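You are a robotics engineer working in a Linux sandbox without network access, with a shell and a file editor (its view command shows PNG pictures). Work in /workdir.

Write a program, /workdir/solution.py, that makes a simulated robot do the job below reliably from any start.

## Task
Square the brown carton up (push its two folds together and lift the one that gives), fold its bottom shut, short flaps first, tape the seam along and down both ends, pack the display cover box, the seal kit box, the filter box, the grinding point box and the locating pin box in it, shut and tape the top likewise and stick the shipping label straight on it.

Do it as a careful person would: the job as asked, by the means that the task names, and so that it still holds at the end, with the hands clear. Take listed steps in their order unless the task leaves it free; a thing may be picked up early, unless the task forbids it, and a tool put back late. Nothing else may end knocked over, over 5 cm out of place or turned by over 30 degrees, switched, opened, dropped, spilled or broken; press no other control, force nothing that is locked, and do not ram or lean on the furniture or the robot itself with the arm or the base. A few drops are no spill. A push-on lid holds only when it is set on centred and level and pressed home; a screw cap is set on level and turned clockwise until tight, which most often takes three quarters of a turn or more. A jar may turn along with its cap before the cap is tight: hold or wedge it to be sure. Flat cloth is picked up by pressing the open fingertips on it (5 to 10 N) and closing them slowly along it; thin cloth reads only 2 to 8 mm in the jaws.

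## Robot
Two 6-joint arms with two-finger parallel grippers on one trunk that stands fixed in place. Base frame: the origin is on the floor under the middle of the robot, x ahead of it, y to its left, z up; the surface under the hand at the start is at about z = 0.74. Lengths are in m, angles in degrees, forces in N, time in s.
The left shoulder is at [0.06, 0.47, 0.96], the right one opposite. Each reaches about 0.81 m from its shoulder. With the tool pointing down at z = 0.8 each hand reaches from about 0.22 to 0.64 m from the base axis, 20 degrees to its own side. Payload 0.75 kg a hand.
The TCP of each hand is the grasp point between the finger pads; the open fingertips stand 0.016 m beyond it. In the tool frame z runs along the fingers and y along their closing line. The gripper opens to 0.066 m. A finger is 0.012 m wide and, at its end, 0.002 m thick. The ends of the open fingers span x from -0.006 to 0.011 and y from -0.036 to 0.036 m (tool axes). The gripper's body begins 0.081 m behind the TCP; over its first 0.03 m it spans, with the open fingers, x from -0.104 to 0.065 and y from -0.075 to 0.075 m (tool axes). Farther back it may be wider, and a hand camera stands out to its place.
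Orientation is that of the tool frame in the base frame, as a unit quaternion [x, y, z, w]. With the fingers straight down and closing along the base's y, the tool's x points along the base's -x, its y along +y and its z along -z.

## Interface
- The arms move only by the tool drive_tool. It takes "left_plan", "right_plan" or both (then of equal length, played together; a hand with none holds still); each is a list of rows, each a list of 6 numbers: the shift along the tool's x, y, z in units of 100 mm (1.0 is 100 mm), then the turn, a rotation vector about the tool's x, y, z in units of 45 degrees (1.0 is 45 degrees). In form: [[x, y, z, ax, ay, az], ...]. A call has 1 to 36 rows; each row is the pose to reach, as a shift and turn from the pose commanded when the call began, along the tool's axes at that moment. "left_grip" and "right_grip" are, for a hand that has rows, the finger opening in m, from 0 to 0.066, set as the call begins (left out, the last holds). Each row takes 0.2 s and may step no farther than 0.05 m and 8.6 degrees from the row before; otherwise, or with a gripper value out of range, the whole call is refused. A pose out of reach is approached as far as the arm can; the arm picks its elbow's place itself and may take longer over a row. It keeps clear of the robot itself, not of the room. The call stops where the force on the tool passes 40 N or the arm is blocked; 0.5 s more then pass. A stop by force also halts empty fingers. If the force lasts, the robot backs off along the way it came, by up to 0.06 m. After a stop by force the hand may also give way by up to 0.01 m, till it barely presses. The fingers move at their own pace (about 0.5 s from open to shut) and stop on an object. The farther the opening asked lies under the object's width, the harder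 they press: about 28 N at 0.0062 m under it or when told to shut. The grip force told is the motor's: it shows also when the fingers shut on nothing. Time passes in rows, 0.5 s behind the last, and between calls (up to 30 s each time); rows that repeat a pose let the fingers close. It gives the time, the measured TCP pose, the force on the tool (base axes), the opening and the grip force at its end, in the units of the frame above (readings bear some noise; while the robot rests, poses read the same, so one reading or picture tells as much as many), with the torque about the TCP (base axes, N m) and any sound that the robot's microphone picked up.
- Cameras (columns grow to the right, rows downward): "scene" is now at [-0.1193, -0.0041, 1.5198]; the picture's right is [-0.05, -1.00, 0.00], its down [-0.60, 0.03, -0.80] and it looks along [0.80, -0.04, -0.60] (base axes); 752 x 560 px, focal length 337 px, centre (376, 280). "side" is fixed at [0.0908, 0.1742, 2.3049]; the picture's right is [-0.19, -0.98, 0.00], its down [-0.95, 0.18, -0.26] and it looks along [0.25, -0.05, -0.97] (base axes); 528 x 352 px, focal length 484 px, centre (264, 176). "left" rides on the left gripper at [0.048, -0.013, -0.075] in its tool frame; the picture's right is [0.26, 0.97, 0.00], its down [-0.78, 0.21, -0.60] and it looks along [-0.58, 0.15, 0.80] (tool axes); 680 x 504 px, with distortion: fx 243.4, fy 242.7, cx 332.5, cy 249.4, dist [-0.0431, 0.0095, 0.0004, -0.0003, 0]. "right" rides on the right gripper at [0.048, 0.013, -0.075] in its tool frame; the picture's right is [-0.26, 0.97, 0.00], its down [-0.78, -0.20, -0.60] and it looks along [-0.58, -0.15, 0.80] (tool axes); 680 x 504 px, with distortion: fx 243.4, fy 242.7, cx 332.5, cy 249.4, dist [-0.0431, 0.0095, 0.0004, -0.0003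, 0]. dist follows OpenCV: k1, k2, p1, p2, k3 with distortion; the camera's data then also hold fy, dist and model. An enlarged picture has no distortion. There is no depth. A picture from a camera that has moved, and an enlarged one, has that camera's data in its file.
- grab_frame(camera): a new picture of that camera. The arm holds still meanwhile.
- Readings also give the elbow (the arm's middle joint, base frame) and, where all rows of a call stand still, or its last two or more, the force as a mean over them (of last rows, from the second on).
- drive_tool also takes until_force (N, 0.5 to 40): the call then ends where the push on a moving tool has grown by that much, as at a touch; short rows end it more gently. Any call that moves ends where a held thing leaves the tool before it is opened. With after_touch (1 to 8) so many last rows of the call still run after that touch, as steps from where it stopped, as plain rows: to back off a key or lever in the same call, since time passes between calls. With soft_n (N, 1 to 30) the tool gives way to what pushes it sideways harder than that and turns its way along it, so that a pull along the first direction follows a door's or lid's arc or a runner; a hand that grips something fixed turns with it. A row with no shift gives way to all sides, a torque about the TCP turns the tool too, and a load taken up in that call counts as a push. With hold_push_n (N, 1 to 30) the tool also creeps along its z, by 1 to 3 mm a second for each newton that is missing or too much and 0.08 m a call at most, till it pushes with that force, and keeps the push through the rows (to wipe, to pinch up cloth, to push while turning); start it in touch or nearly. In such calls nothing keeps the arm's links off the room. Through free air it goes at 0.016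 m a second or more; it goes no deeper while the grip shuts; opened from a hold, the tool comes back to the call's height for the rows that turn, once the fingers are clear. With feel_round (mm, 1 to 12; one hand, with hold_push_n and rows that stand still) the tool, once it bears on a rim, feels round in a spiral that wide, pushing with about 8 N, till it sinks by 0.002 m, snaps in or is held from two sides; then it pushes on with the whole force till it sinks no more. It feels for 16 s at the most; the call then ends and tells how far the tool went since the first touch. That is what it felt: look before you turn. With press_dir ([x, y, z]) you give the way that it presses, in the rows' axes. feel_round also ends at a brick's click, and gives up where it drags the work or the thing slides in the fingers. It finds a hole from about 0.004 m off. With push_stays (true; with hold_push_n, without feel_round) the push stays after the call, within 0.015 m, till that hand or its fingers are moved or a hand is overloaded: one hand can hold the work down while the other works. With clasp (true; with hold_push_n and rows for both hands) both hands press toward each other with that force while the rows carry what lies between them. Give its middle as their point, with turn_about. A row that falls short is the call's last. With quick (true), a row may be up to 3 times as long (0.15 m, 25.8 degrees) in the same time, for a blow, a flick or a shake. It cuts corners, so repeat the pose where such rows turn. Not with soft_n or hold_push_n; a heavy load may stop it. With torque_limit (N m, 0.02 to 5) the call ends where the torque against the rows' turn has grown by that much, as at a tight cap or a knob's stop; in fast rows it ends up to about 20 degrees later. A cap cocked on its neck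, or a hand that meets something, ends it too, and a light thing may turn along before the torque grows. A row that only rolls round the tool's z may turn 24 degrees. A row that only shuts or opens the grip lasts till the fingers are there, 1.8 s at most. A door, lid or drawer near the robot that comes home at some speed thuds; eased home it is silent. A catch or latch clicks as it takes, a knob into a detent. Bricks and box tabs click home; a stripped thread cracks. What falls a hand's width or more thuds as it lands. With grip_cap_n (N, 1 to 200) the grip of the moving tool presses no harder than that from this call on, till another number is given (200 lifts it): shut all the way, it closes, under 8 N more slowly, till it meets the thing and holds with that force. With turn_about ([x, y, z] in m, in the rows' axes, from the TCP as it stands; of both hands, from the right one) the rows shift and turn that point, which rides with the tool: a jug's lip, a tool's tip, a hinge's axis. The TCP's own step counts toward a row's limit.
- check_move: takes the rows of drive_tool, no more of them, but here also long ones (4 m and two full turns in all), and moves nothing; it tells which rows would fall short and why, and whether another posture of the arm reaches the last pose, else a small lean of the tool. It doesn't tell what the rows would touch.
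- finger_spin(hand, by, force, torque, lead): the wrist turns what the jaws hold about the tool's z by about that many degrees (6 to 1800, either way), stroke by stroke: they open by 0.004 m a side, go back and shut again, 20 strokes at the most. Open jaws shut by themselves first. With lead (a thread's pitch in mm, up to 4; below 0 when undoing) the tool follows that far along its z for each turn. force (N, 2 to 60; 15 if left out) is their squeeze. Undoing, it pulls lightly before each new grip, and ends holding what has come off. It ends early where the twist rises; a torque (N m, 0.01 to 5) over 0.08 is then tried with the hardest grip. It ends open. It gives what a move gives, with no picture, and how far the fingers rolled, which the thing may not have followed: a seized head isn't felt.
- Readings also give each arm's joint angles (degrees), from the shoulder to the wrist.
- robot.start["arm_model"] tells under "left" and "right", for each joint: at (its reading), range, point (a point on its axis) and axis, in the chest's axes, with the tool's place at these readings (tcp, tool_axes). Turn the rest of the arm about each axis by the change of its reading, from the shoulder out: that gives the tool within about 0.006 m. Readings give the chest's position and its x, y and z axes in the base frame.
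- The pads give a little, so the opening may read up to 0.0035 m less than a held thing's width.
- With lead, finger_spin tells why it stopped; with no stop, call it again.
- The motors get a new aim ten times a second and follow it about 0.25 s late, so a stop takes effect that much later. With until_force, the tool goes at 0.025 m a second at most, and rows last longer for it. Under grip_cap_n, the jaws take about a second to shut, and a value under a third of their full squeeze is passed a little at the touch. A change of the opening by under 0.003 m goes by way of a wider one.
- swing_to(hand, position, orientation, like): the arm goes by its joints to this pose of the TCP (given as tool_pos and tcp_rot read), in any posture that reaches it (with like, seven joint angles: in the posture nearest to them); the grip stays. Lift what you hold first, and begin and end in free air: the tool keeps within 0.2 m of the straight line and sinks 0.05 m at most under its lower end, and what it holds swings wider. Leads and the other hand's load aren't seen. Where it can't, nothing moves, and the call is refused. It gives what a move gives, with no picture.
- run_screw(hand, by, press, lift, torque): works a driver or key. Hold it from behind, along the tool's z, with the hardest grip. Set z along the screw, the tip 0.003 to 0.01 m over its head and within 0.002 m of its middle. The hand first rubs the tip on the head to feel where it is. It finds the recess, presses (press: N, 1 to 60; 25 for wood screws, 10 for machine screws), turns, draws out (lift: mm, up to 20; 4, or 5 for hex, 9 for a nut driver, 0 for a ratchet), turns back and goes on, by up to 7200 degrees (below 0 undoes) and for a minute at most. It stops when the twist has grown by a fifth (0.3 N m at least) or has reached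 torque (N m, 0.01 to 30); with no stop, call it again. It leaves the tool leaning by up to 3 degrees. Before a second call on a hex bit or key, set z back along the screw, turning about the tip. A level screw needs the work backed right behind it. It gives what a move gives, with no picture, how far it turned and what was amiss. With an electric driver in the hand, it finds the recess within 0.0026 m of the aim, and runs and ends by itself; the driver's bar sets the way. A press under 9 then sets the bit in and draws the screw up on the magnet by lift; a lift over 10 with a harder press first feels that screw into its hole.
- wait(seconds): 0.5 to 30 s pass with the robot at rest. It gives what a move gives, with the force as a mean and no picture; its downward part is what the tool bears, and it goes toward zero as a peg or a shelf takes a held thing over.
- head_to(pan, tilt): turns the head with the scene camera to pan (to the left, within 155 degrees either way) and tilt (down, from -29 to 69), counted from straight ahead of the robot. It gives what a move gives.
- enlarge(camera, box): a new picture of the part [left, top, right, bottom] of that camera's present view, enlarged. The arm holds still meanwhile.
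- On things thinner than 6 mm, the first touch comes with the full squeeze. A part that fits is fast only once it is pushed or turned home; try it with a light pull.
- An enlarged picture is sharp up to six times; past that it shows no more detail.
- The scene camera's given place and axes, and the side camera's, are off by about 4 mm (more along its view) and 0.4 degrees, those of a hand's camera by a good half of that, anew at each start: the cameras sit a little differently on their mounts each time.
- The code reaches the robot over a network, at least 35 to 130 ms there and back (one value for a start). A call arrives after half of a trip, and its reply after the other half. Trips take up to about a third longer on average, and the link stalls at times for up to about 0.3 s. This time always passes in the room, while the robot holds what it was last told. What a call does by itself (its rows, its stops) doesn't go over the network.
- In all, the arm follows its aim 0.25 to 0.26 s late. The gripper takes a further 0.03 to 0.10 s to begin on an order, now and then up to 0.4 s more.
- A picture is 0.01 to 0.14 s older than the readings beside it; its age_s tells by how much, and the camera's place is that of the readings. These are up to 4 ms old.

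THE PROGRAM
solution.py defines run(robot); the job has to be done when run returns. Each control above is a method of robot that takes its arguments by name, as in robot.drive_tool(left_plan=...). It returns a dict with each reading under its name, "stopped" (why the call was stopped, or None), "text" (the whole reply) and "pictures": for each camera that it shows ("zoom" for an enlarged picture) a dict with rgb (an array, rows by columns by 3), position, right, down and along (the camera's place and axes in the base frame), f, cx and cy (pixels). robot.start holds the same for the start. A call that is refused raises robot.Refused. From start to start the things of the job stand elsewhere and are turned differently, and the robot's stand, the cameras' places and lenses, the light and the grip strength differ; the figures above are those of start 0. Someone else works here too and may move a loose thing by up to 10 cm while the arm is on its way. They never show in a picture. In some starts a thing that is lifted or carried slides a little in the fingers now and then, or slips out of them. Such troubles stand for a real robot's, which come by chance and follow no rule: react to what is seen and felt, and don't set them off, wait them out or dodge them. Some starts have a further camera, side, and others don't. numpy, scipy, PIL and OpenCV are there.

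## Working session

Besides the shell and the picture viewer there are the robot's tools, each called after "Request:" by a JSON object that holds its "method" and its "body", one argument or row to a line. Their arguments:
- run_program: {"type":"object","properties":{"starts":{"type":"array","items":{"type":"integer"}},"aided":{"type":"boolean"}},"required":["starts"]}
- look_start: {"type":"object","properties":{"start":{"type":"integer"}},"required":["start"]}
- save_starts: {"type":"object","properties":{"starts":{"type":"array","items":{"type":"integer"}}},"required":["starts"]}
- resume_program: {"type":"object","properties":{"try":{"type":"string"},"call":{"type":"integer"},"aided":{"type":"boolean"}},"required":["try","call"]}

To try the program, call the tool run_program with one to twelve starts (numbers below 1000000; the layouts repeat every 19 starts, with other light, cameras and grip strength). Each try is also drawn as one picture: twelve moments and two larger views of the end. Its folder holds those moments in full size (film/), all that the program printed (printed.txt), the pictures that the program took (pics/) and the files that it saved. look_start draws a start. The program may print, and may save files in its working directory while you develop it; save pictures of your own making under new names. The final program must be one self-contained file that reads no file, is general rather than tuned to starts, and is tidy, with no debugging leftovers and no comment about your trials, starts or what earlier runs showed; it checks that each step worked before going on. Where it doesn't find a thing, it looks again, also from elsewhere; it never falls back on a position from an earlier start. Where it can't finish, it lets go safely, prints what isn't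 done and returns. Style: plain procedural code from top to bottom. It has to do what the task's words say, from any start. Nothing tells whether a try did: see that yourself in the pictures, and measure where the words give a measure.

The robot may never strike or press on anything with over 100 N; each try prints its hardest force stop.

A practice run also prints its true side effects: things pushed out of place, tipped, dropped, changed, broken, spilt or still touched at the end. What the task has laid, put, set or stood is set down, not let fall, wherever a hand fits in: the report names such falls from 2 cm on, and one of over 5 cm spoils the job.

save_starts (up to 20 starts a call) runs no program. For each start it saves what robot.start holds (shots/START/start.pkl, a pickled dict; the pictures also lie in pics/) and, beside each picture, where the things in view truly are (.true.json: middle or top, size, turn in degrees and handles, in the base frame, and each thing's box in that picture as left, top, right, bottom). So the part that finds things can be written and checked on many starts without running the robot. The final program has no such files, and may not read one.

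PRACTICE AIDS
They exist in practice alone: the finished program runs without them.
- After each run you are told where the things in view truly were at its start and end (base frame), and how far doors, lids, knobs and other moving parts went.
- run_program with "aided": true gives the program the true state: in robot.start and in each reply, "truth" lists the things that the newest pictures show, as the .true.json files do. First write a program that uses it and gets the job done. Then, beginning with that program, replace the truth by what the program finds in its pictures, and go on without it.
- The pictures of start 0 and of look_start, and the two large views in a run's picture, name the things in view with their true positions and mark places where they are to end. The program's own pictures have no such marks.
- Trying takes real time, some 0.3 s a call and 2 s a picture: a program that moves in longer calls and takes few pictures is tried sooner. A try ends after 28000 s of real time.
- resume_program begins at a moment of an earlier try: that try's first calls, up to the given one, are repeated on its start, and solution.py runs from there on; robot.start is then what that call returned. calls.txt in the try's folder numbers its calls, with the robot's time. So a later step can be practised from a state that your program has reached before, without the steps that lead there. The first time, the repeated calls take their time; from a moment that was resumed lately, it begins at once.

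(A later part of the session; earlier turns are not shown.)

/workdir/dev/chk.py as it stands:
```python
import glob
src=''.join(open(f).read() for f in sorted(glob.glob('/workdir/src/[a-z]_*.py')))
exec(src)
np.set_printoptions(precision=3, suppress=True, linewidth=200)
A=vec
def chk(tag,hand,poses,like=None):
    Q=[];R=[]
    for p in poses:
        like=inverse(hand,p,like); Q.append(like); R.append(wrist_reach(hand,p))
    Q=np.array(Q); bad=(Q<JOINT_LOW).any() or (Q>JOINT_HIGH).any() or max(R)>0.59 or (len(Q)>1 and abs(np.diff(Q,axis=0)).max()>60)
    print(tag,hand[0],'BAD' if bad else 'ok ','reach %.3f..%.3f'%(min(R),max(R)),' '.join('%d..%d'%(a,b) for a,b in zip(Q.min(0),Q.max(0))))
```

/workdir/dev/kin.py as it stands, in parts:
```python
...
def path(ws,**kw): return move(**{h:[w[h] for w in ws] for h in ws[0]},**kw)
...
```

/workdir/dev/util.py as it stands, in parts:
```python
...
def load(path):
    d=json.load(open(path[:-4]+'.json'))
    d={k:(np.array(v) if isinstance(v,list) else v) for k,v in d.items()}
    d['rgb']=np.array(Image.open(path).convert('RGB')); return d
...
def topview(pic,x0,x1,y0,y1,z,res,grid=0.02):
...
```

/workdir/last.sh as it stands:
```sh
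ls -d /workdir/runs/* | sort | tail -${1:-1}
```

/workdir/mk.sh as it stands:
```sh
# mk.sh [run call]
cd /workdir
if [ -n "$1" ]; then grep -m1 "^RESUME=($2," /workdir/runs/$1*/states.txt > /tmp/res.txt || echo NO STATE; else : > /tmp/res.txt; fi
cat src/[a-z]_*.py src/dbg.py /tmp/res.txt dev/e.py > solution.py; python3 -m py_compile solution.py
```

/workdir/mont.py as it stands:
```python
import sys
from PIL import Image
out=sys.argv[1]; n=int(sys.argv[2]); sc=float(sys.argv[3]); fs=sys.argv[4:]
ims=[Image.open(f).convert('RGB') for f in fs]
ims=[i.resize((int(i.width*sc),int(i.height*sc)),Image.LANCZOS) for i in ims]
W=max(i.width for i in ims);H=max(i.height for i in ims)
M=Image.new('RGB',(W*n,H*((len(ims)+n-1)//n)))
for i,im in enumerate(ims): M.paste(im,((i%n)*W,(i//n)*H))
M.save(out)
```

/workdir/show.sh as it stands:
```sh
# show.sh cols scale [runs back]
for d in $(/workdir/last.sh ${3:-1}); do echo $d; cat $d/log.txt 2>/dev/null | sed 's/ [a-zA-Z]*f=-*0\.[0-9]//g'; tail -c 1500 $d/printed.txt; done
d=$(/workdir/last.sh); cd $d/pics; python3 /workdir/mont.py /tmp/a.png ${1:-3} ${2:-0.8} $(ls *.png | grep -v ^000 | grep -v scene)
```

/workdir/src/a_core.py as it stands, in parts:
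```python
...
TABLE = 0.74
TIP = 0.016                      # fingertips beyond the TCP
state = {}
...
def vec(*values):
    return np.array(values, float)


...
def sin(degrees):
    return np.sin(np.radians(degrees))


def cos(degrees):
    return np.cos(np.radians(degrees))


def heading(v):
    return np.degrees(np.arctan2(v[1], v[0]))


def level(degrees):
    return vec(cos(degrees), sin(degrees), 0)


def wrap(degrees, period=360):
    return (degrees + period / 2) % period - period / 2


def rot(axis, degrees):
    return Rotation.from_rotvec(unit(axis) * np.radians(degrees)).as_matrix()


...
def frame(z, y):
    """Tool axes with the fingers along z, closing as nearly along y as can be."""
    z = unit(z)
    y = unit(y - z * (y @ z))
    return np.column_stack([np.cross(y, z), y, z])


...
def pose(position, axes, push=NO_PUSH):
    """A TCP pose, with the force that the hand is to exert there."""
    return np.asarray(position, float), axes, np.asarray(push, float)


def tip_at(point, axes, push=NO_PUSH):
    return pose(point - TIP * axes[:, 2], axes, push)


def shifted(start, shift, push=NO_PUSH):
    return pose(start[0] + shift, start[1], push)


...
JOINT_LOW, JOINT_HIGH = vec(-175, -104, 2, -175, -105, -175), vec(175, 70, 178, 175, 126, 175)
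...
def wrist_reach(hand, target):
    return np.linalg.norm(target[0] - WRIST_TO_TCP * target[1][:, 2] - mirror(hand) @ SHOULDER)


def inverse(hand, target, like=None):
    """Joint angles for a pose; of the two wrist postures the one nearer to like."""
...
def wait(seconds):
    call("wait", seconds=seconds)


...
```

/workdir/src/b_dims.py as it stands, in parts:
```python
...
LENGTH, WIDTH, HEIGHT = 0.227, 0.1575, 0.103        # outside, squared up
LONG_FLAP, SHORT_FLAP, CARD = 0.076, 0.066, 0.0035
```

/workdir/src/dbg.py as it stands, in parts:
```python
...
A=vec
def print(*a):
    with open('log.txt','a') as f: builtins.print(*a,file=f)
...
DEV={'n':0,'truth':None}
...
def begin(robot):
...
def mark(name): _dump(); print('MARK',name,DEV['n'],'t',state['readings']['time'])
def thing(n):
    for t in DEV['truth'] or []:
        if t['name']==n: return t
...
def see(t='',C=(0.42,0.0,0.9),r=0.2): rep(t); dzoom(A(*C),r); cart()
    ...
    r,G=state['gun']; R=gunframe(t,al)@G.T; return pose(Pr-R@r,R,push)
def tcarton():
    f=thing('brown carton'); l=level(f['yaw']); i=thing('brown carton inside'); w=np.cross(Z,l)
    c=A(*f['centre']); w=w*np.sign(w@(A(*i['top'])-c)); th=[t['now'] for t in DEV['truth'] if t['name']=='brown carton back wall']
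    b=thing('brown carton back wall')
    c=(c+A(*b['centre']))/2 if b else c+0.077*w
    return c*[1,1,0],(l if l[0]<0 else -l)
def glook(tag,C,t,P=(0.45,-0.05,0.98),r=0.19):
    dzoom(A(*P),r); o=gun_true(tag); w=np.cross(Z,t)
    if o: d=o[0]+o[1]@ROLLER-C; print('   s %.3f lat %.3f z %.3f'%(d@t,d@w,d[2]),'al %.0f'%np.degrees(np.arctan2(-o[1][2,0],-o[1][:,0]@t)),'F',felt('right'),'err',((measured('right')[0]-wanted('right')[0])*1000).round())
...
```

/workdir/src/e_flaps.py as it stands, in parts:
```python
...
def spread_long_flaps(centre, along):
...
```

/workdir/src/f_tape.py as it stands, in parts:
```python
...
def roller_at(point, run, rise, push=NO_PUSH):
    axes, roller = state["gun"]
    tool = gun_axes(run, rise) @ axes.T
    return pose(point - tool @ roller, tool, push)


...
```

View /tmp/a.png

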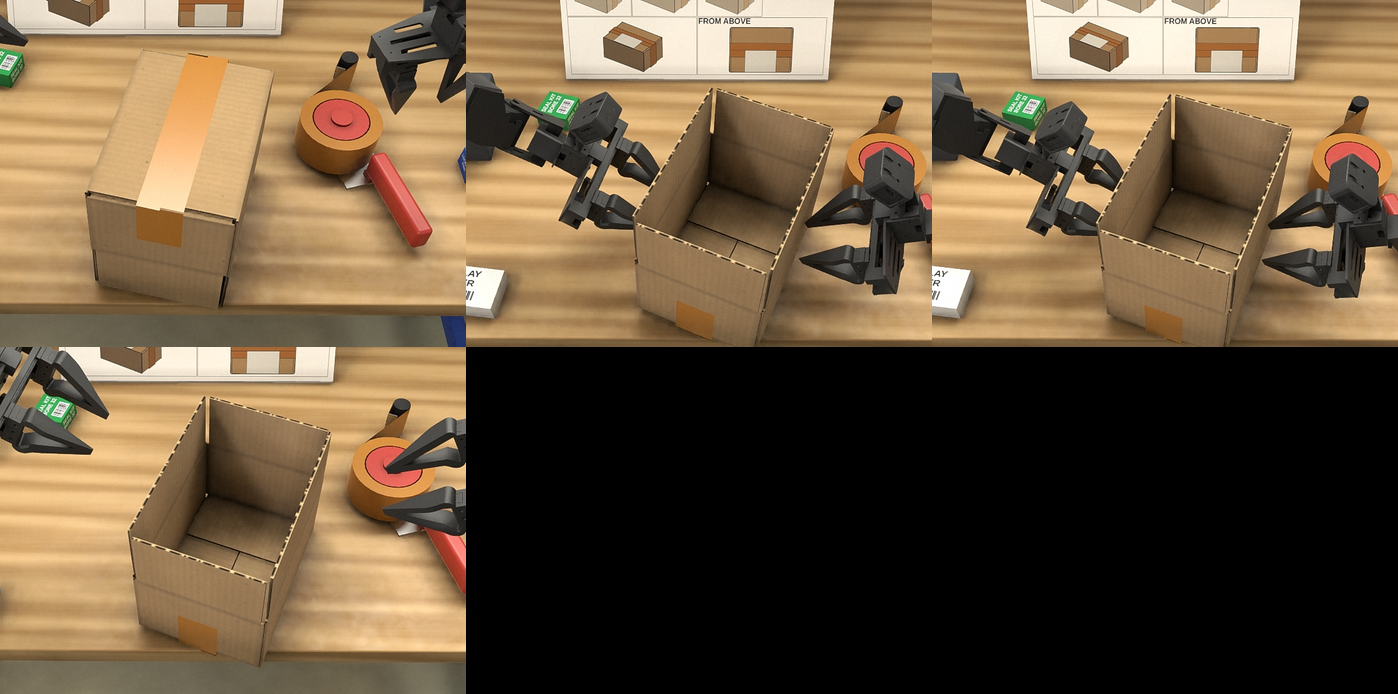

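```bash
cd /workdir; python3 - <<'E'
s=open('src/dbg.py').read()
a=s.index('def tcarton():'); b=s.index('def glook')
s=s[:a]+'''def tcarton():
    f=thing('brown carton'); l=level(f['yaw']); w=np.cross(Z,l); c=A(*f['centre'])
    o=[A(*t['centre']) for t in DEV['truth'] if t['name'].startswith('brown carton') and 'centre' in t]
    w=w*np.sign(w@(np.mean(o,0)-c)); b=thing('brown carton back wall')
    c=(c+A(*b['centre']))/2 if b else c+0.077*w
    return c*[1,1,0],(l if l[0]<0 else -l)
'''+s[b:]
open('src/dbg.py','w').write(s)
E
cat > dev/e.py <<'E'
def run(robot):
    begin(robot); see('flipped',(0.4,-0.04,0.85))
    C,t=tcarton(); print(C,t)
    spread_long_flaps(C,-t); see('off',(0.4,-0.04,0.85)); mark('spread'); wait(20); see('later',(0.4,-0.04,0.85))
E
./mk.sh 042 177; python3 - <<'E'
import json,glob,numpy as np
for i in range(19):
    T={t['name']:t for t in json.load(open(glob.glob('/workdir/shots/%d/pics/*scene.true.json'%i)[0]))['things']}
    print(i,' '.join('%s(%.2f %.2f %d)'%(n[:4],*T[n]['centre'][:2],T[n]['yaw']) for n in ['brown carton','display cover box','seal kit box','filter box','grinding point box','locating pin box','shipping label','red tape gun'] if n in T))
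print([ (n,T[n].get('size')) for n in T if 'box' in n or 'label' in n])
E
```

```text
0 brow(0.48 0.10 -82) disp(0.48 0.33 59) seal(0.45 0.48 -38) filt(0.57 0.46 168) grin(0.52 0.56 -122) loca(0.47 -0.47 -141) ship(0.67 0.41 -101) red (0.59 -0.31 3)
1 disp(0.55 0.44 48) seal(0.70 0.21 19) filt(0.46 0.59 146) grin(0.44 0.33 132) loca(0.48 -0.40 -130) ship(0.67 0.42 -80)
2 brow(0.47 0.12 -90) disp(0.34 0.31 -98) seal(0.67 0.22 -18) filt(0.49 0.43 -147) grin(0.36 0.57 152) loca(0.48 -0.44 -180) ship(0.60 0.37 -90)
3 brow(0.46 0.08 -81) disp(0.54 0.40 148) seal(0.59 0.29 -13) filt(0.68 0.16 85) grin(0.58 0.53 -148) loca(0.52 -0.46 -40) ship(0.71 0.37 -80)
4 brow(0.43 0.11 -76) disp(0.41 0.34 91) seal(0.41 0.56 169) filt(0.53 0.32 -117) grin(0.51 0.51 -171) loca(0.48 -0.41 41) ship(0.69 0.34 -82) red (0.57 -0.26 4)
5 brow(0.40 0.08 -82) disp(0.47 0.32 -164) seal(0.38 0.44 110) filt(0.35 0.32 103) grin(0.40 0.53 24) loca(0.34 -0.45 -9) ship(0.68 0.29 -117)
6 brow(0.47 0.12 -90) disp(0.36 0.35 -90) seal(0.40 0.52 23) filt(0.65 0.24 138) grin(0.44 0.39 73) loca(0.37 -0.48 142) ship(0.60 0.37 -90)
7 brow(0.37 0.11 -76) disp(0.33 0.36 135) seal(0.51 0.53 23) filt(0.44 0.35 -18) grin(0.33 0.60 -13) loca(0.34 -0.42 119) ship(0.61 0.33 -80)
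8 brow(0.33 0.07 -93) disp(0.29 0.35 143) seal(0.41 0.31 110) filt(0.28 0.50 167) grin(0.40 0.41 158) loca(0.26 -0.50 116) ship(0.52 0.34 -65)
9 brow(0.36 0.12 -90) disp(0.27 0.51 -140) seal(0.48 0.48 111) filt(0.38 0.30 -62) grin(0.38 0.47 166) loca(0.35 -0.47 28) ship(0.50 0.37 -90)
10 brow(0.45 0.09 -97) disp(0.43 0.33 -156) seal(0.31 0.43 -101) filt(0.45 0.48 -98) grin(0.29 0.32 115) loca(0.35 -0.52 -25) ship(0.60 0.33 -106)
11 brow(0.39 0.13 -109) disp(0.26 0.44 -25) seal(0.41 0.32 -158) filt(0.39 0.46 51) grin(0.24 0.57 132) loca(0.29 -0.45 -122) ship(0.50 0.37 -90)
12 brow(0.47 0.12 -90) disp(0.38 0.32 -40) seal(0.65 0.26 109) filt(0.34 0.46 -49) grin(0.52 0.49 -145) loca(0.47 -0.43 52) ship(0.60 0.37 -90)
13 brow(0.47 0.12 -90) disp(0.36 0.35 -90) seal(0.45 0.42 3) filt(0.47 0.50 61) grin(0.48 0.35 47) loca(0.34 -0.44 92) ship(0.60 0.37 -90)
14 brow(0.47 0.12 -90) disp(0.48 0.43 -44) seal(0.52 0.28 -87) filt(0.34 0.56 50) grin(0.38 0.31 41) loca(0.40 -0.45 -22) ship(0.60 0.37 -90)
15 brow(0.45 0.08 -81) disp(0.38 0.32 9) seal(0.48 0.31 -176) filt(0.47 0.43 67) grin(0.41 0.55 -83) loca(0.38 -0.49 -99) ship(0.61 0.33 -70)
16 brow(0.36 0.08 -92) disp(0.35 0.33 -74) seal(0.46 0.49 -147) filt(0.48 0.37 174) grin(0.34 0.46 -42) loca(0.30 -0.47 162) ship(0.61 0.33 -80)
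17 brow(0.44 0.11 -87) disp(0.49 0.31 -161) seal(0.54 0.42 140) filt(0.52 0.53 -127) grin(0.38 0.36 -30) loca(0.55 -0.53 -135) ship(0.68 0.26 -69)
18 brow(0.46 0.12 -94) disp(0.42 0.34 -42) seal(0.58 0.31 -53) filt(0.49 0.58 -156) grin(0.40 0.46 -161) loca(0.46 -0.46 -55) ship(0.71 0.37 -121)
[('display cover box', [0.11, 0.058, 0.024]), ('seal kit box', [0.05, 0.05, 0.025]), ('filter box', [0.06, 0.036, 0.036]), ('grinding point box', [0.045, 0.055, 0.022]), ('locating pin box', [0.04, 0.055, 0.028]), ('shipping label', [0.076, 0.114, 0.0])]
```

Request:
{"method": "resume_program", "body": {
  "try": "042_start2",
  "call": 177,
  "aided": true
}}

```text
start 2: the program ran to its end; ended at 262 s after 11 calls; force stops 0; side effects: none; picture: runs/043_start2/film.png
truly, at the start (base frame, m): brown carton middle [0.465, 0.125, 0.742], turned -90.0 degrees; display cover box middle [0.344, 0.31, 0.752], turned -98.0 degrees; brown carton inside top [0.42, 0.125, 0.818], turned -90.0 degrees; seal kit box middle [0.67, 0.221, 0.752], turned -18.0 degrees; filter box middle [0.489, 0.428, 0.758], turned -147.0 degrees; grinding point box middle [0.357, 0.568, 0.751], turned 152.0 degrees; locating pin box middle [0.484, -0.443, 0.754], turned -180.0 degrees; shipping label middle [0.6, 0.37, 0.815], turned -90.0 degrees; brown carton back bottom flap middle [0.376, -0.025, 0.751], turned to 0.0 degrees (shut 90.0, open 0.0); brown carton back wall middle [0.465, -0.025, 0.751], turned to 178.0 degrees (shut 90.0, open 0.0); brown carton front bottom flap middle [0.376, 0.125, 0.742], turned to 0.0 degrees (shut 90.0, open 0.0); brown carton left bottom flap middle [0.38, 0.16, 0.748], turned to 0.0 degrees (shut 90.0, open 0.0); brown carton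 left wall middle [0.465, 0.16, 0.748], turned to 2.0 degrees (shut 90.0, open 0.0); brown carton back top flap middle [0.554, -0.025, 0.751], turned to 0.0 degrees (shut 90.0, open 0.0); label feeder middle [0.626, 0.37, 0.777], turned -90.0 degrees; brown carton front top flap middle [0.554, 0.125, 0.742], turned to 0.0 degrees (shut 90.0, open 0.0)
truly, at the end (base frame, m): brown carton middle [0.361, -0.106, 0.792], turned 159.0 degrees; display cover box middle [0.344, 0.31, 0.752], turned -98.0 degrees; brown carton inside top [0.389, -0.034, 0.748], turned 159.0 degrees; seal kit box middle [0.67, 0.221, 0.752], turned -18.0 degrees; filter box middle [0.489, 0.428, 0.758], turned -147.0 degrees; grinding point box middle [0.357, 0.568, 0.751], turned 152.0 degrees; locating pin box middle [0.484, -0.443, 0.754], turned -180.0 degrees; shipping label middle [0.6, 0.37, 0.815], turned -90.0 degrees; brown carton back top flap middle [0.432, 0.069, 0.858], turned to -66.3 degrees (shut 90.0, open 0.0); brown carton front top flap middle [0.349, -0.14, 0.856], turned to -69.7 degrees (shut 90.0, open 0.0); brown carton right top flap middle [0.286, 0.005, 0.877], turned to -0.0 degrees (shut 90.0, open 0.0); brown carton left top flap middle [0.495, -0.075, 0.877], turned to -0.0 degrees (shut 90.0, open 0.0); brown carton back wall middle [0.42, 0.036, 0.792], turned to 88.6 degrees (shut 90.0, open 0.0); brown carton right wall middle [0.286, 0.005, 0.792], turned to 91.4 degrees (shut 90.0, open 0.0); brown carton left wall middle [0.495, -0.075, 0.792], turned to 91.4 degrees (shut 90.0, open 0.0); brown carton back bottom flap middle [0.406, 0.0, 0.742], turned to 90.1 degrees (shut 90.0, open 0.0)
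truly, parts that move: brown carton back bottom flap turns from 90 (shut) to 0 (open) degrees: 0 at the start, 0 to 90.3 on the way, 90.1 at the end; brown carton back wall turns from 90 (shut) to 0 (open) degrees: 178 at the start, 88.6 to 178 on the way, 88.6 at the end; brown carton front bottom flap turns from 90 (shut) to 0 (open) degrees: 0 at the start, 0 to 90.2 on the way, 90.2 at the end; brown carton left bottom flap turns from 90 (shut) to 0 (open) degrees: 0 at the start, 0 to 90 on the way, 89.9 at the end; brown carton left wall turns from 90 (shut) to 0 (open) degrees: 2 at the start, 2 to 91.4 on the way, 91.4 at the end; brown carton back top flap turns from 90 (shut) to 0 (open) degrees: 0 at the start, -114 to 0 on the way, -66.3 at the end; brown carton front top flap turns from 90 (shut) to 0 (open) degrees: 0 at the start, -119.2 to 1.1 on the way, -69.7 at the end; brown carton right bottom flap turns from 90 (shut) to 0 (open) degrees: 90.4 at the start, 89.9 to 90.4 on the way, 89.9 at the end
```

```bash
cd /workdir; ./show.sh 3 0.62 | cut -c1-170
```

```text
/workdir/runs/043_start2
flipped l tip [0.419 0.107 0.95 ] err [ 0. -1. -1.] rot [ 0.  -0.  -0.2] F [ 0. -1. -4.] w 0.0497 q [  24.   26.   94.   69.   70. -114.]
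flipped r tip [ 0.362 -0.188  0.952] err [1. 0. 2.] rot [ 0.2 -0.2 -0.2] F [ 0.  0. -3.] w 0.0497 q [  21.   -1.  135.   92.   45. -126.]
 C=([0.361, -0.105, 0.792], 159.0, 90) Fbf=90.2 Ftf=1.0 bbf=90.2 bw=88.6 lw=91.4 rw=91.4
[ 0.39  -0.034  0.   ] [-0.9336  0.3584  0.    ]
in l tip [0.405 0.005 0.9  ] err [-0.  0. -1.] rot [ 0.   0.2 -0.1] F [ 0. -0.  2.] w 0.0 q [43. 39. 65. 32. 67. 11.]
in r tip [ 0.374 -0.073  0.901] err [-1. -0. -1.] rot [ 0.2  0.  -0.1] F [1. 1. 2.] w 0.0 q [ 47.  16. 104.  23.  32.  51.]
 C=([0.361, -0.105, 0.792], 159.0, 90) Fbf=90.2 Ftf=1.0 bbf=90.2 bw=88.6 lw=91.4 rw=91.4
spread l tip [0.431 0.076 0.826] err [-5. -8.  7.] rot [-1.  -0.2 -0.5] F [-1. -2.  8.] w 0.0 q [41. 40. 72. 17. 62. 12.]
spread r tip [ 0.346 -0.147  0.825] err [2. 6. 6.] rot [ 1.  -0.8  0. ] F [-2. -2.  8.] w 0.0 q [ 45.  18. 113.  11.  35.  58.]
 C=([0.361, -0.106, 0.792], 159.0, 90) Fbf=90.2 Ftf=-118.6 bbf=90.2 btf=-112.5 bw=88.6 rbf=89.9 rw=91.4
off l tip [0.427 0.067 1.004] err [-1. -0. -3.] rot [ 0.3  0.1 -0.1] F [-7.  7. -4.] w 0.0 q [42. 37. 44. 14. 94. 23.]
off r tip [ 0.351 -0.136  1.007] err [-1. -2. -1.] rot [-0.2 -0.1 -0.1] F [ 2.  0. -3.] w 0.0 q [46.  6. 90.  6. 69. 66.]
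 C=([0.361, -0.106, 0.792], 159.0, 90) Fbf=90.2 Ftf=-69.7 bbf=90.1 btf=-66.3 bw=88.6 lw=91.4 rw=91.4
MARK spread 186 t 241.1
later l tip [0.428 0.066 1.005] err [-1. -1. -3.] rot [ 0.3  0.2 -0.1] F [-3.  3. -2.] w 0.0 q [42. 37. 43. 14. 94. 23.]
later r tip [ 0.351 -0.135  1.012] err [-0. -0.  5.] rot [ 0.2 -0.5  0. ] F [ 1.  1. -1.] w 0.0 q [46.  6. 90.  6. 70. 66.]
 C=([0.361, -0.106, 0.792], 159.0, 90) Fbf=90.2 Ftf=-69.7 bbf=90.1 btf=-66.3 bw=88.6 lw=91.4 rw=91.4
```

View /tmp/a.png

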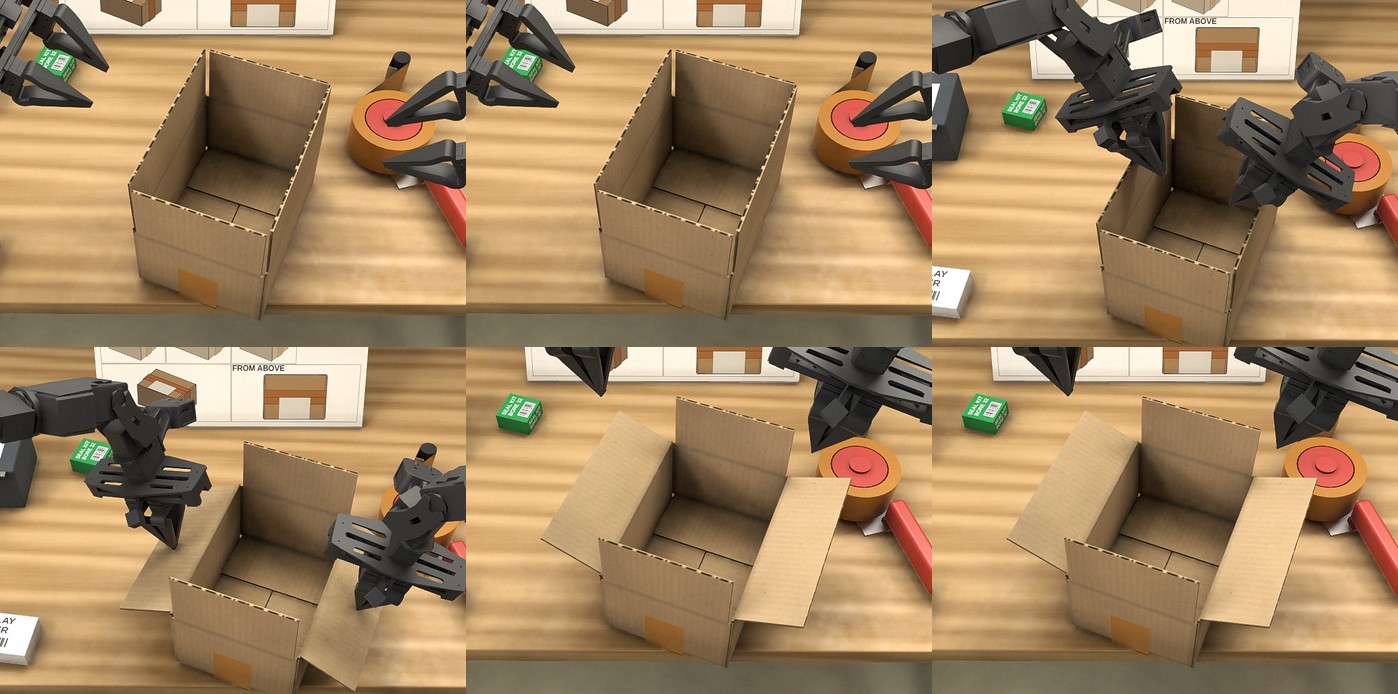

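```bash
cd /workdir; cat > /tmp/t.py <<'E'
exec(open('/workdir/dev/chk.py').read())
state['gun']=(np.array([[0.6857,-0.0608,0.7253],[-0.0883,-0.9961,0],[0.7225,-0.0641,-0.6884]]),A(0.1452,0.0217,0.1424))
for top in (0.919,0.843):
 for x,y,yaw in [(0.38,-0.04,-15),(0.43,-0.04,-15),(0.38,0.0,-15),(0.43,0.0,-15),(0.38,0.03,-15),(0.38,0.0,-25),(0.43,0,-25),(0.38,-0.04,-30),(0.38,0.0,-5),(0.43,0.0,-5),(0.38,-0.04,-45)]:
  C=A(x,y,top); t=-level(yaw)
  W=[(-0.155,-0.06,90),(-0.09,-0.06,90),(-0.09,0.02,90),(-0.06,0.01,75),(0.095,0.01,75),(0.095,0,50),(0.095,0,30),(0.135,-0.01,30),(0.116,-0.065,30),(0.116,-0.06,60),(0.17,-0.06,60),(0.17,0.05,60)]
  P=[roller_at(C+s*t+z*Z,t,al) for s,z,al in W]
  chk('%.3f %.2f %.2f %d'%(top,x,y,yaw),'right',P); w=P[8][0]-0.2*P[8][1][:,2]; print('      near wrist',w,'far reach %.3f near %.3f'%(wrist_reach('right',P[0]),max(wrist_reach('right',p) for p in P[5:])))
E
python3 /tmp/t.py | paste - - | cut -c1-200; python3 - <<'E'
import sys; sys.path.insert(0,'/workdir/dev')
from util import *
import glob
p=load(glob.glob('/workdir/shots/2/pics/*side.png')[0]) if glob.glob('/workdir/shots/2/pics/*side.png') else load('/workdir/start0/pics/000_side.png')
Image.fromarray(topview(p,-0.35,0.8,-0.7,0.7,0.83,0.0016,0.1)).save('/tmp/a.png')
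E
```

```text
0.919 0.38 -0.04 -15 r ok  reach 0.415..0.585 25..105 0..40 41..104 -81..39 34..74 -53..53	      near wrist [-0.032 -0.076  1.065] far reach 0.585 near 0.490
0.919 0.43 -0.04 -15 r BAD reach 0.410..0.627 23..98 1..55 13..106 -84..37 30..87 -49..53	      near wrist [ 0.018 -0.076  1.065] far reach 0.627 near 0.492
0.919 0.38 0.00 -15 r BAD reach 0.449..0.602 29..104 6..49 23..95 -79..36 36..79 -47..48	      near wrist [-0.032 -0.036  1.065] far reach 0.602 near 0.520
0.919 0.43 0.00 -15 r BAD reach 0.448..0.643 27..97 9..56 13..95 -82..36 32..84 -42..48	      near wrist [ 0.018 -0.036  1.065] far reach 0.643 near 0.522
0.919 0.38 0.03 -15 r BAD reach 0.476..0.617 32..103 12..55 13..87 -77..33 38..82 -42..44	      near wrist [-0.032 -0.006  1.065] far reach 0.617 near 0.544
0.919 0.38 0.00 -25 r ok  reach 0.491..0.571 29..101 11..37 50..82 -72..33 47..74 -42..40	      near wrist [-0.032  0.036  1.065] far reach 0.562 near 0.566
0.919 0.43 0.00 -25 r BAD reach 0.498..0.606 26..96 15..49 14..80 -74..31 43..80 -38..40	      near wrist [0.018 0.036 1.065] far reach 0.602 near 0.567
0.919 0.38 -0.04 -30 r ok  reach 0.478..0.557 24..101 6..36 57..87 -71..35 45..78 -46..42	      near wrist [-0.027  0.032  1.065] far reach 0.526 near 0.557
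0.919 0.38 0.00 -5 r BAD reach 0.386..0.642 30..105 -1..56 13..112 -88..39 27..88 -49..56	      near wrist [-0.019 -0.107  1.065] far reach 0.642 near 0.478
0.919 0.43 0.00 -5 r BAD reach 0.379..0.683 28..97 0..57 13..113 -93..40 24..88 -50..57	      near wrist [ 0.031 -0.107  1.065] far reach 0.683 near 0.482
0.919 0.38 -0.04 -45 r BAD reach 0.454..0.642 26..96 5..67 13..94 -68..27 35..96 -31..42	      near wrist [0.005 0.135 1.065] far reach 0.468 near 0.642
0.843 0.38 -0.04 -15 r BAD reach 0.381..0.559 25..105 0..39 56..113 -88..45 26..61 -63..67	      near wrist [-0.032 -0.076  0.989] far reach 0.559 near 0.443
0.843 0.43 -0.04 -15 r BAD reach 0.390..0.603 23..98 2..57 22..111 -93..42 20..73 -60..68	      near wrist [ 0.018 -0.076  0.989] far reach 0.603 near 0.445
0.843 0.38 0.00 -15 r ok  reach 0.418..0.577 29..104 7..45 46..103 -85..41 28..62 -57..61	      near wrist [-0.032 -0.036  0.989] far reach 0.577 near 0.476
0.843 0.43 0.00 -15 r BAD reach 0.427..0.619 27..97 9..62 13..101 -90..39 23..74 -53..62	      near wrist [ 0.018 -0.036  0.989] far reach 0.619 near 0.478
0.843 0.38 0.03 -15 r BAD reach 0.446..0.592 32..103 12..50 36..96 -83..39 29..63 -52..56	      near wrist [-0.032 -0.006  0.989] far reach 0.592 near 0.502
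0.843 0.38 0.00 -25 r ok  reach 0.463..0.535 29..101 11..44 67..91 -76..39 34..70 -53..51	      near wrist [-0.032  0.036  0.989] far reach 0.535 near 0.532
0.843 0.43 0.00 -25 r ok  reach 0.470..0.577 26..96 15..45 46..89 -79..37 35..65 -48..51	      near wrist [0.018 0.036 0.989] far reach 0.577 near 0.527
0.843 0.38 -0.04 -30 r ok  reach 0.448..0.528 24..101 7..43 69..95 -74..43 31..74 -57..54	      near wrist [-0.027  0.032  0.989] far reach 0.496 near 0.528
0.843 0.38 0.00 -5 r BAD reach 0.373..0.618 30..105 -1..62 13..115 -98..42 16..78 -60..72	      near wrist [-0.019 -0.107  0.989] far reach 0.618 near 0.430
0.843 0.43 0.00 -5 r BAD reach 0.365..0.660 28..97 0..63 13..117 -106..40 11..83 -59..75	      near wrist [ 0.031 -0.107  0.989] far reach 0.660 near 0.434
0.843 0.38 -0.04 -45 r BAD reach 0.420..0.627 26..96 6..75 13..103 -67..38 22..93 -44..53	      near wrist [0.005 0.135 0.989] far reach 0.434 near 0.627
```

View /tmp/a.png

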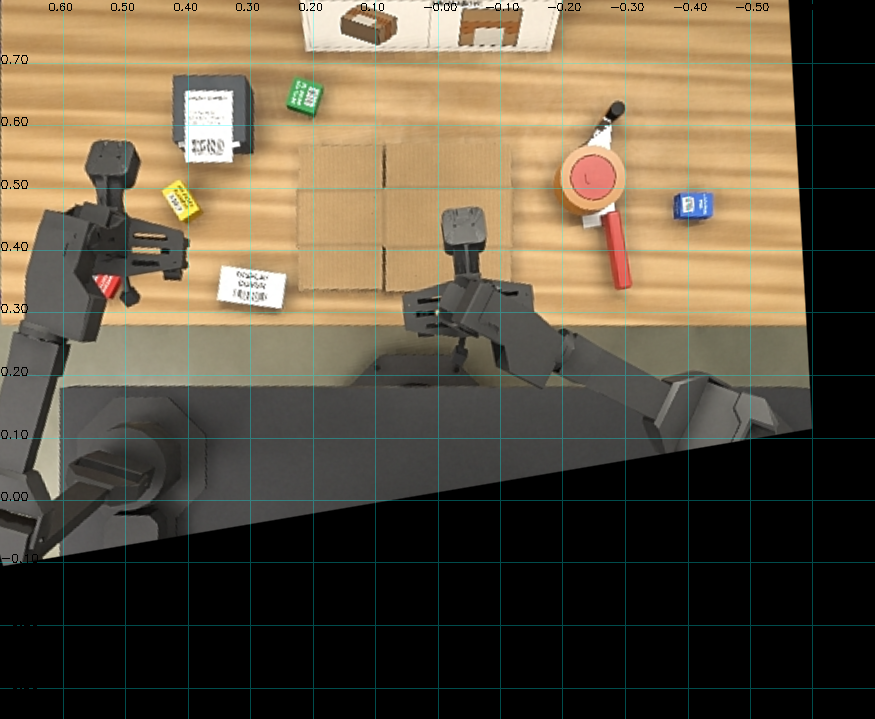

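```bash
cd /workdir; cat > src/g_pack.py <<'E'


# ---------------------------------------------------------------- packing

FLOOR = TABLE + 2 * CARD + 0.001
# name: length, width, height, hand, place in the carton (along, across), and whether it lies on the first box
BOXES = {
    "display cover box": (0.110, 0.058, 0.024, "left", (0.0, 0.0), False),
    "seal kit box": (0.050, 0.050, 0.025, "left", (0.068, 0.015), False),
    "filter box": (0.060, 0.036, 0.036, "left", (0.0, 0.033), True),
    "grinding point box": (0.055, 0.045, 0.022, "left", (-0.068, 0.015), False),
    "locating pin box": (0.055, 0.040, 0.028, "right", (0.0, -0.034), True),
}
REACH = 0.575                           # shoulder to wrist
GRIP_DEPTH = 0.013                      # fingertips under a box's top


def hull(width):
    """Points on the hand in the tool frame, with the fingers that far apart."""
    points = []
    for back in np.linspace(0, 0.09, 7):
        for x in (-min(0.006 + 0.36 * back, 0.026), min(0.011 + 0.46 * back, 0.034)):
            points += [(x, side * (width / 2 + min(0.003 + 0.3 * back, 0.022)), back) for side in (-1, 1)]
    points += [(x, y, back) for x in (-0.028, 0.028) for y in np.linspace(-0.075, 0.075, 7) for back in (0.097, 0.125)]
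    points += [(x, y, back) for y in (-0.024, 0.024)
               for x, back in ((-0.065, 0.105), (-0.085, 0.1), (-0.104, 0.113), (-0.1, 0.15), (0.05, 0.08), (0.065, 0.09),
                               (0.06, 0.12), (0.04, 0.16), (0.04, 0.22), (-0.04, 0.22))]
    return np.array(points) * vec(1, 1, -1) + TIP * Z


def block(centre, along, length, width, top):
    """Something that stands on the table, for the hand to keep clear of."""
    return centre[:2], np.array([along[:2], np.cross(Z, along)[:2]]), vec(length, width) / 2, top


def clearance(target, points, blocks):
    points = target[0] + points @ target[1].T
    least = points[:, 2].min() - TABLE + 0.02
    for centre, axes, half, top in blocks:
        out = np.column_stack([abs((points[:, :2] - centre) @ axes.T) - half, points[:, 2] - top])
        least = min(least, (np.linalg.norm(np.maximum(out, 0), axis=1) + np.minimum(out.max(axis=1), 0)).min())
    return least


def feasible(hand, target):
    q = inverse(hand, target)
    return wrist_reach(hand, target) < REACH and (q > JOINT_LOW + 8).all() and (q < JOINT_HIGH - 8).all() and q[4] > 12


def open_carton_blocks(centre, along):
    across = np.cross(Z, along)
    blocks = []
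    for side in (-1, 1):
        blocks += [block(centre + side * along * (LENGTH / 2 - CARD + 0.05), along, 0.1, WIDTH, TABLE + HEIGHT + SHORT_FLAP),
                   block(centre + side * across * (WIDTH / 2 - CARD + 0.04), along, LENGTH, 0.08, TABLE + HEIGHT),
                   block(centre + side * across * (WIDTH / 2 + 0.055), along, LENGTH, 0.04, TABLE + HEIGHT + 0.02)]
    return blocks


def grasps(name, place, along, blocks):
    """Ways to take a box that lies at place: cost, pitch, gripped width and pose."""
    length, width, height, hand = BOXES[name][:4]
    found = []
    for line, size in ((np.cross(Z, along), width), (along, length)):
        if size > max(width, 0.055):
            continue
        points = hull(min(size + 0.02, 0.066))
        for side in (-1, 1):
            for pitch in range(-50, 51, 5):
                axes = frame(-Z, side * line) @ rot(Y, pitch)
                target = pose(place * vec(1, 1, 0) + (TABLE + height - GRIP_DEPTH) * Z - 0.008 * axes[:, 2] * abs(sin(pitch))
                              + TIP * cos(pitch) * Z, axes)
                if feasible(hand, target) and feasible(hand, shifted(target, 0.06 * Z)):
                    room = clearance(target, points, blocks)
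                    found.append((abs(pitch) * 0.15 + (size - width) * 1000 + 2500 * max(0.012 - room, 0), pitch, size, target))
    return found


def placings(name, centre, along, blocks):
    """Ways to hold a box over its place in the carton: cost, pitch, roll and pose."""
    length, width, height, hand, (ahead, aside), stacked = BOXES[name]
    across = np.cross(Z, along)
    rest = centre + ahead * along + aside * across + (FLOOR + stacked * 0.024) * Z
    points, found = hull(width + 0.008), []
    for line in (along, -along) + ((across, -across) if length < 0.1 else ()):
        for pitch in range(-40, 41, 5):
            for roll in range(-20, 21, 5):
                axes = frame(-Z, line) @ rot(X, roll) @ rot(Y, pitch)
                target = tip_at(rest + (height - GRIP_DEPTH + width / 2 * abs(sin(roll))) * Z, axes)
                if wrist_reach(hand, target) < REACH:
                    room = clearance(target, points, blocks)
                    if room > -0.005 and feasible(hand, target):
                        found.append((2500 * max(0.012 - room, 0), pitch, roll, target))
    return found
E
cat > /tmp/t.py <<'E'
exec(open('/workdir/dev/chk.py').read())
import time
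for C in (A(0.38,0.01,0),A(0.42,0.01,0)):
  al=level(-25); ac=np.cross(Z,al)
  for lay in ('B','D'):
    if lay=='D':
        for n,p in zip(list(BOXES),[(-0.063,0),(0.067,0.032),(0.004,0.034),(0.067,-0.032),(0.004,-0.036)]): BOXES[n]=BOXES[n][:4]+(p,False)
    else:
        for n,p,s in zip(list(BOXES),[(0,0),(0.068,0.015),(0.0,0.033),(-0.068,0.015),(0.0,-0.034)],(0,0,1,0,1)): BOXES[n]=BOXES[n][:4]+(p,s)
    B=open_carton_blocks(C,al)
    for n in BOXES:
        t0=time.time(); F=placings(n,C,al,B); F.sort(key=lambda f:f[0]+abs(f[2])+0.15*abs(f[1]))
        print(C[0],lay,n[:6],len(F),' | '.join('c%.0f p%d r%d y%d'%(f[0],f[1],f[2],wrap(heading(f[3][1][:,1])+25)) for f in F[:4]),'%.1fs'%(time.time()-t0))
        L,W,H,_,(s,w),st=BOXES[n]; B.append(block(C+s*al+w*ac,ac,L,W,FLOOR+H+st*0.024))
E
python3 /tmp/t.py
```

```text
0.38 B displa 42 c0 p0 r0 y-180 | c0 p0 r0 y0 | c0 p0 r-5 y0 | c0 p0 r5 y-180 0.0s
0.38 B seal k 31 c13 p20 r5 y-90 | c24 p15 r0 y-90 | c24 p15 r5 y-90 | c26 p25 r5 y-90 0.1s
0.38 B filter 174 c0 p0 r0 y-180 | c0 p5 r0 y0 | c0 p-5 r0 y-180 | c0 p5 r0 y-180 0.1s
0.38 B grindi 7 c21 p20 r-5 y90 | c24 p15 r-5 y90 | c29 p15 r0 y90 | c27 p15 r-10 y90 0.1s
0.38 B locati 91 c0 p5 r0 y-180 | c0 p5 r-5 y-180 | c0 p5 r5 y-180 | c9 p0 r0 y-180 0.1s
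0.38 D displa 13 c6 p0 r20 y0 | c6 p0 r-20 y-180 | c23 p-5 r20 y0 | c31 p0 r15 y0 0.0s
0.38 D seal k 39 c12 p20 r15 y-90 | c15 p25 r15 y-90 | c23 p15 r10 y-90 | c17 p30 r15 y-90 0.1s
0.38 D filter 110 c0 p5 r0 y0 | c0 p-5 r0 y-180 | c0 p10 r0 y0 | c0 p-10 r0 y-180 0.1s
0.38 D grindi 32 c22 p25 r-10 y-90 | c23 p20 r-10 y-90 | c24 p15 r-10 y-90 | c30 p20 r-5 y-90 0.1s
0.38 D locati 41 c20 p5 r0 y-180 | c22 p5 r-5 y-180 | c22 p5 r5 y-180 | c17 p-5 r10 y0 0.1s
0.42 B displa 30 c0 p0 r-5 y0 | c0 p0 r5 y-180 | c1 p0 r10 y-180 | c1 p0 r-10 y0 0.0s
0.42 B seal k 20 c26 p25 r5 y-90 | c22 p25 r10 y-90 | c34 p20 r0 y-90 | c27 p-30 r-10 y90 0.1s
0.42 B filter 125 c0 p0 r0 y-180 | c0 p5 r0 y-180 | c4 p0 r0 y0 | c0 p0 r5 y-180 0.1s
0.42 B grindi 3 c24 p15 r-5 y90 | c29 p15 r0 y90 | c41 p15 r5 y90 0.1s
0.42 B locati 59 c0 p0 r5 y0 | c4 p5 r0 y0 | c9 p0 r0 y-180 | c5 p5 r5 y0 0.1s
0.42 D displa 3 c33 p-5 r15 y0 | c33 p5 r-15 y-180 | c41 p-10 r15 y0 0.0s
0.42 D seal k 28 c15 p25 r15 y-90 | c17 p30 r15 y-90 | c18 p-5 r20 y-180 | c20 p-30 r-15 y90 0.1s
0.42 D filter 80 c0 p-5 r5 y-180 | c0 p10 r-5 y0 | c0 p-10 r5 y-180 | c2 p5 r-5 y0 0.1s
0.42 D grindi 22 c22 p25 r-10 y-90 | c34 p25 r-5 y-90 | c24 p30 r-15 y-90 | c26 p25 r-15 y-90 0.0s
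0.42 D locati 14 c30 p0 r0 y0 | c30 p0 r0 y-180 | c32 p0 r-5 y-180 | c32 p0 r5 y-180 0.1s
```

```bash
cd /workdir; cat > /tmp/t.py <<'E'
exec(open('/workdir/dev/chk.py').read())
for C in (A(0.38,0.01,0),A(0.42,0.01,0)):
  al=level(-25); ac=np.cross(Z,al)
  for lay,P,S in (('B2',[(-0.028,0),(0.046,-0.032),(-0.018,0.033),(0.046,0.032),(-0.018,-0.034)],(0,0,1,0,1)),):
    for n,p,s in zip(list(BOXES),P,S): BOXES[n]=BOXES[n][:4]+(p,s)
    B=open_carton_blocks(C,al)
    for n in BOXES:
        F=placings(n,C,al,B); F.sort(key=lambda f:f[0]+abs(f[2])+0.15*abs(f[1]))
        print(C[0],lay,n[:6],len(F),' | '.join('c%.0f p%d r%d y%d'%(f[0],f[1],f[2],wrap(heading(f[3][1][:,1])+25)) for f in F[:4]))
        L,W,H,_,(s,w),st=BOXES[n]; B.append(block(C+s*al+w*ac,ac,L,W,FLOOR+H+st*0.024))
E
python3 /tmp/t.py; cd shots; python3 ../mont.py /tmp/a.png 5 0.42 $(for i in $(seq 0 18); do ls $i/pics/*scene.png; done)
```

```text
0.38 B2 displa 30 c0 p0 r-5 y-180 | c0 p0 r5 y0 | c1 p0 r-10 y-180 | c1 p0 r10 y0
0.38 B2 seal k 65 c8 p10 r-15 y-90 | c14 p-5 r-10 y0 | c9 p15 r-15 y-90 | c15 p-10 r-10 y0
0.38 B2 filter 149 c0 p0 r0 y-180 | c0 p5 r0 y0 | c0 p-5 r0 y-180 | c0 p5 r0 y-180
0.38 B2 grindi 35 c28 p10 r5 y-90 | c24 p10 r10 y-90 | c23 p20 r10 y-90 | c29 p15 r5 y-90
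0.38 B2 locati 75 c0 p5 r0 y-180 | c0 p5 r-5 y-180 | c9 p0 r0 y-180 | c0 p0 r10 y0
0.42 B2 displa 18 c12 p0 r0 y0 | c12 p0 r0 y-180 | c23 p-5 r0 y-180 | c23 p-5 r0 y0
0.42 B2 seal k 44 c9 p15 r-15 y-90 | c12 p20 r-15 y-90 | c16 p10 r15 y-180 | c16 p-10 r-15 y0
0.42 B2 filter 98 c0 p0 r0 y-180 | c0 p5 r0 y0 | c0 p-5 r0 y-180 | c0 p5 r0 y-180
0.42 B2 grindi 22 c23 p20 r10 y-90 | c29 p15 r5 y-90 | c24 p-20 r-10 y90 | c30 p20 r5 y-90
0.42 B2 locati 47 c0 p0 r5 y0 | c9 p0 r0 y-180 | c0 p0 r10 y0 | c5 p5 r5 y0
```

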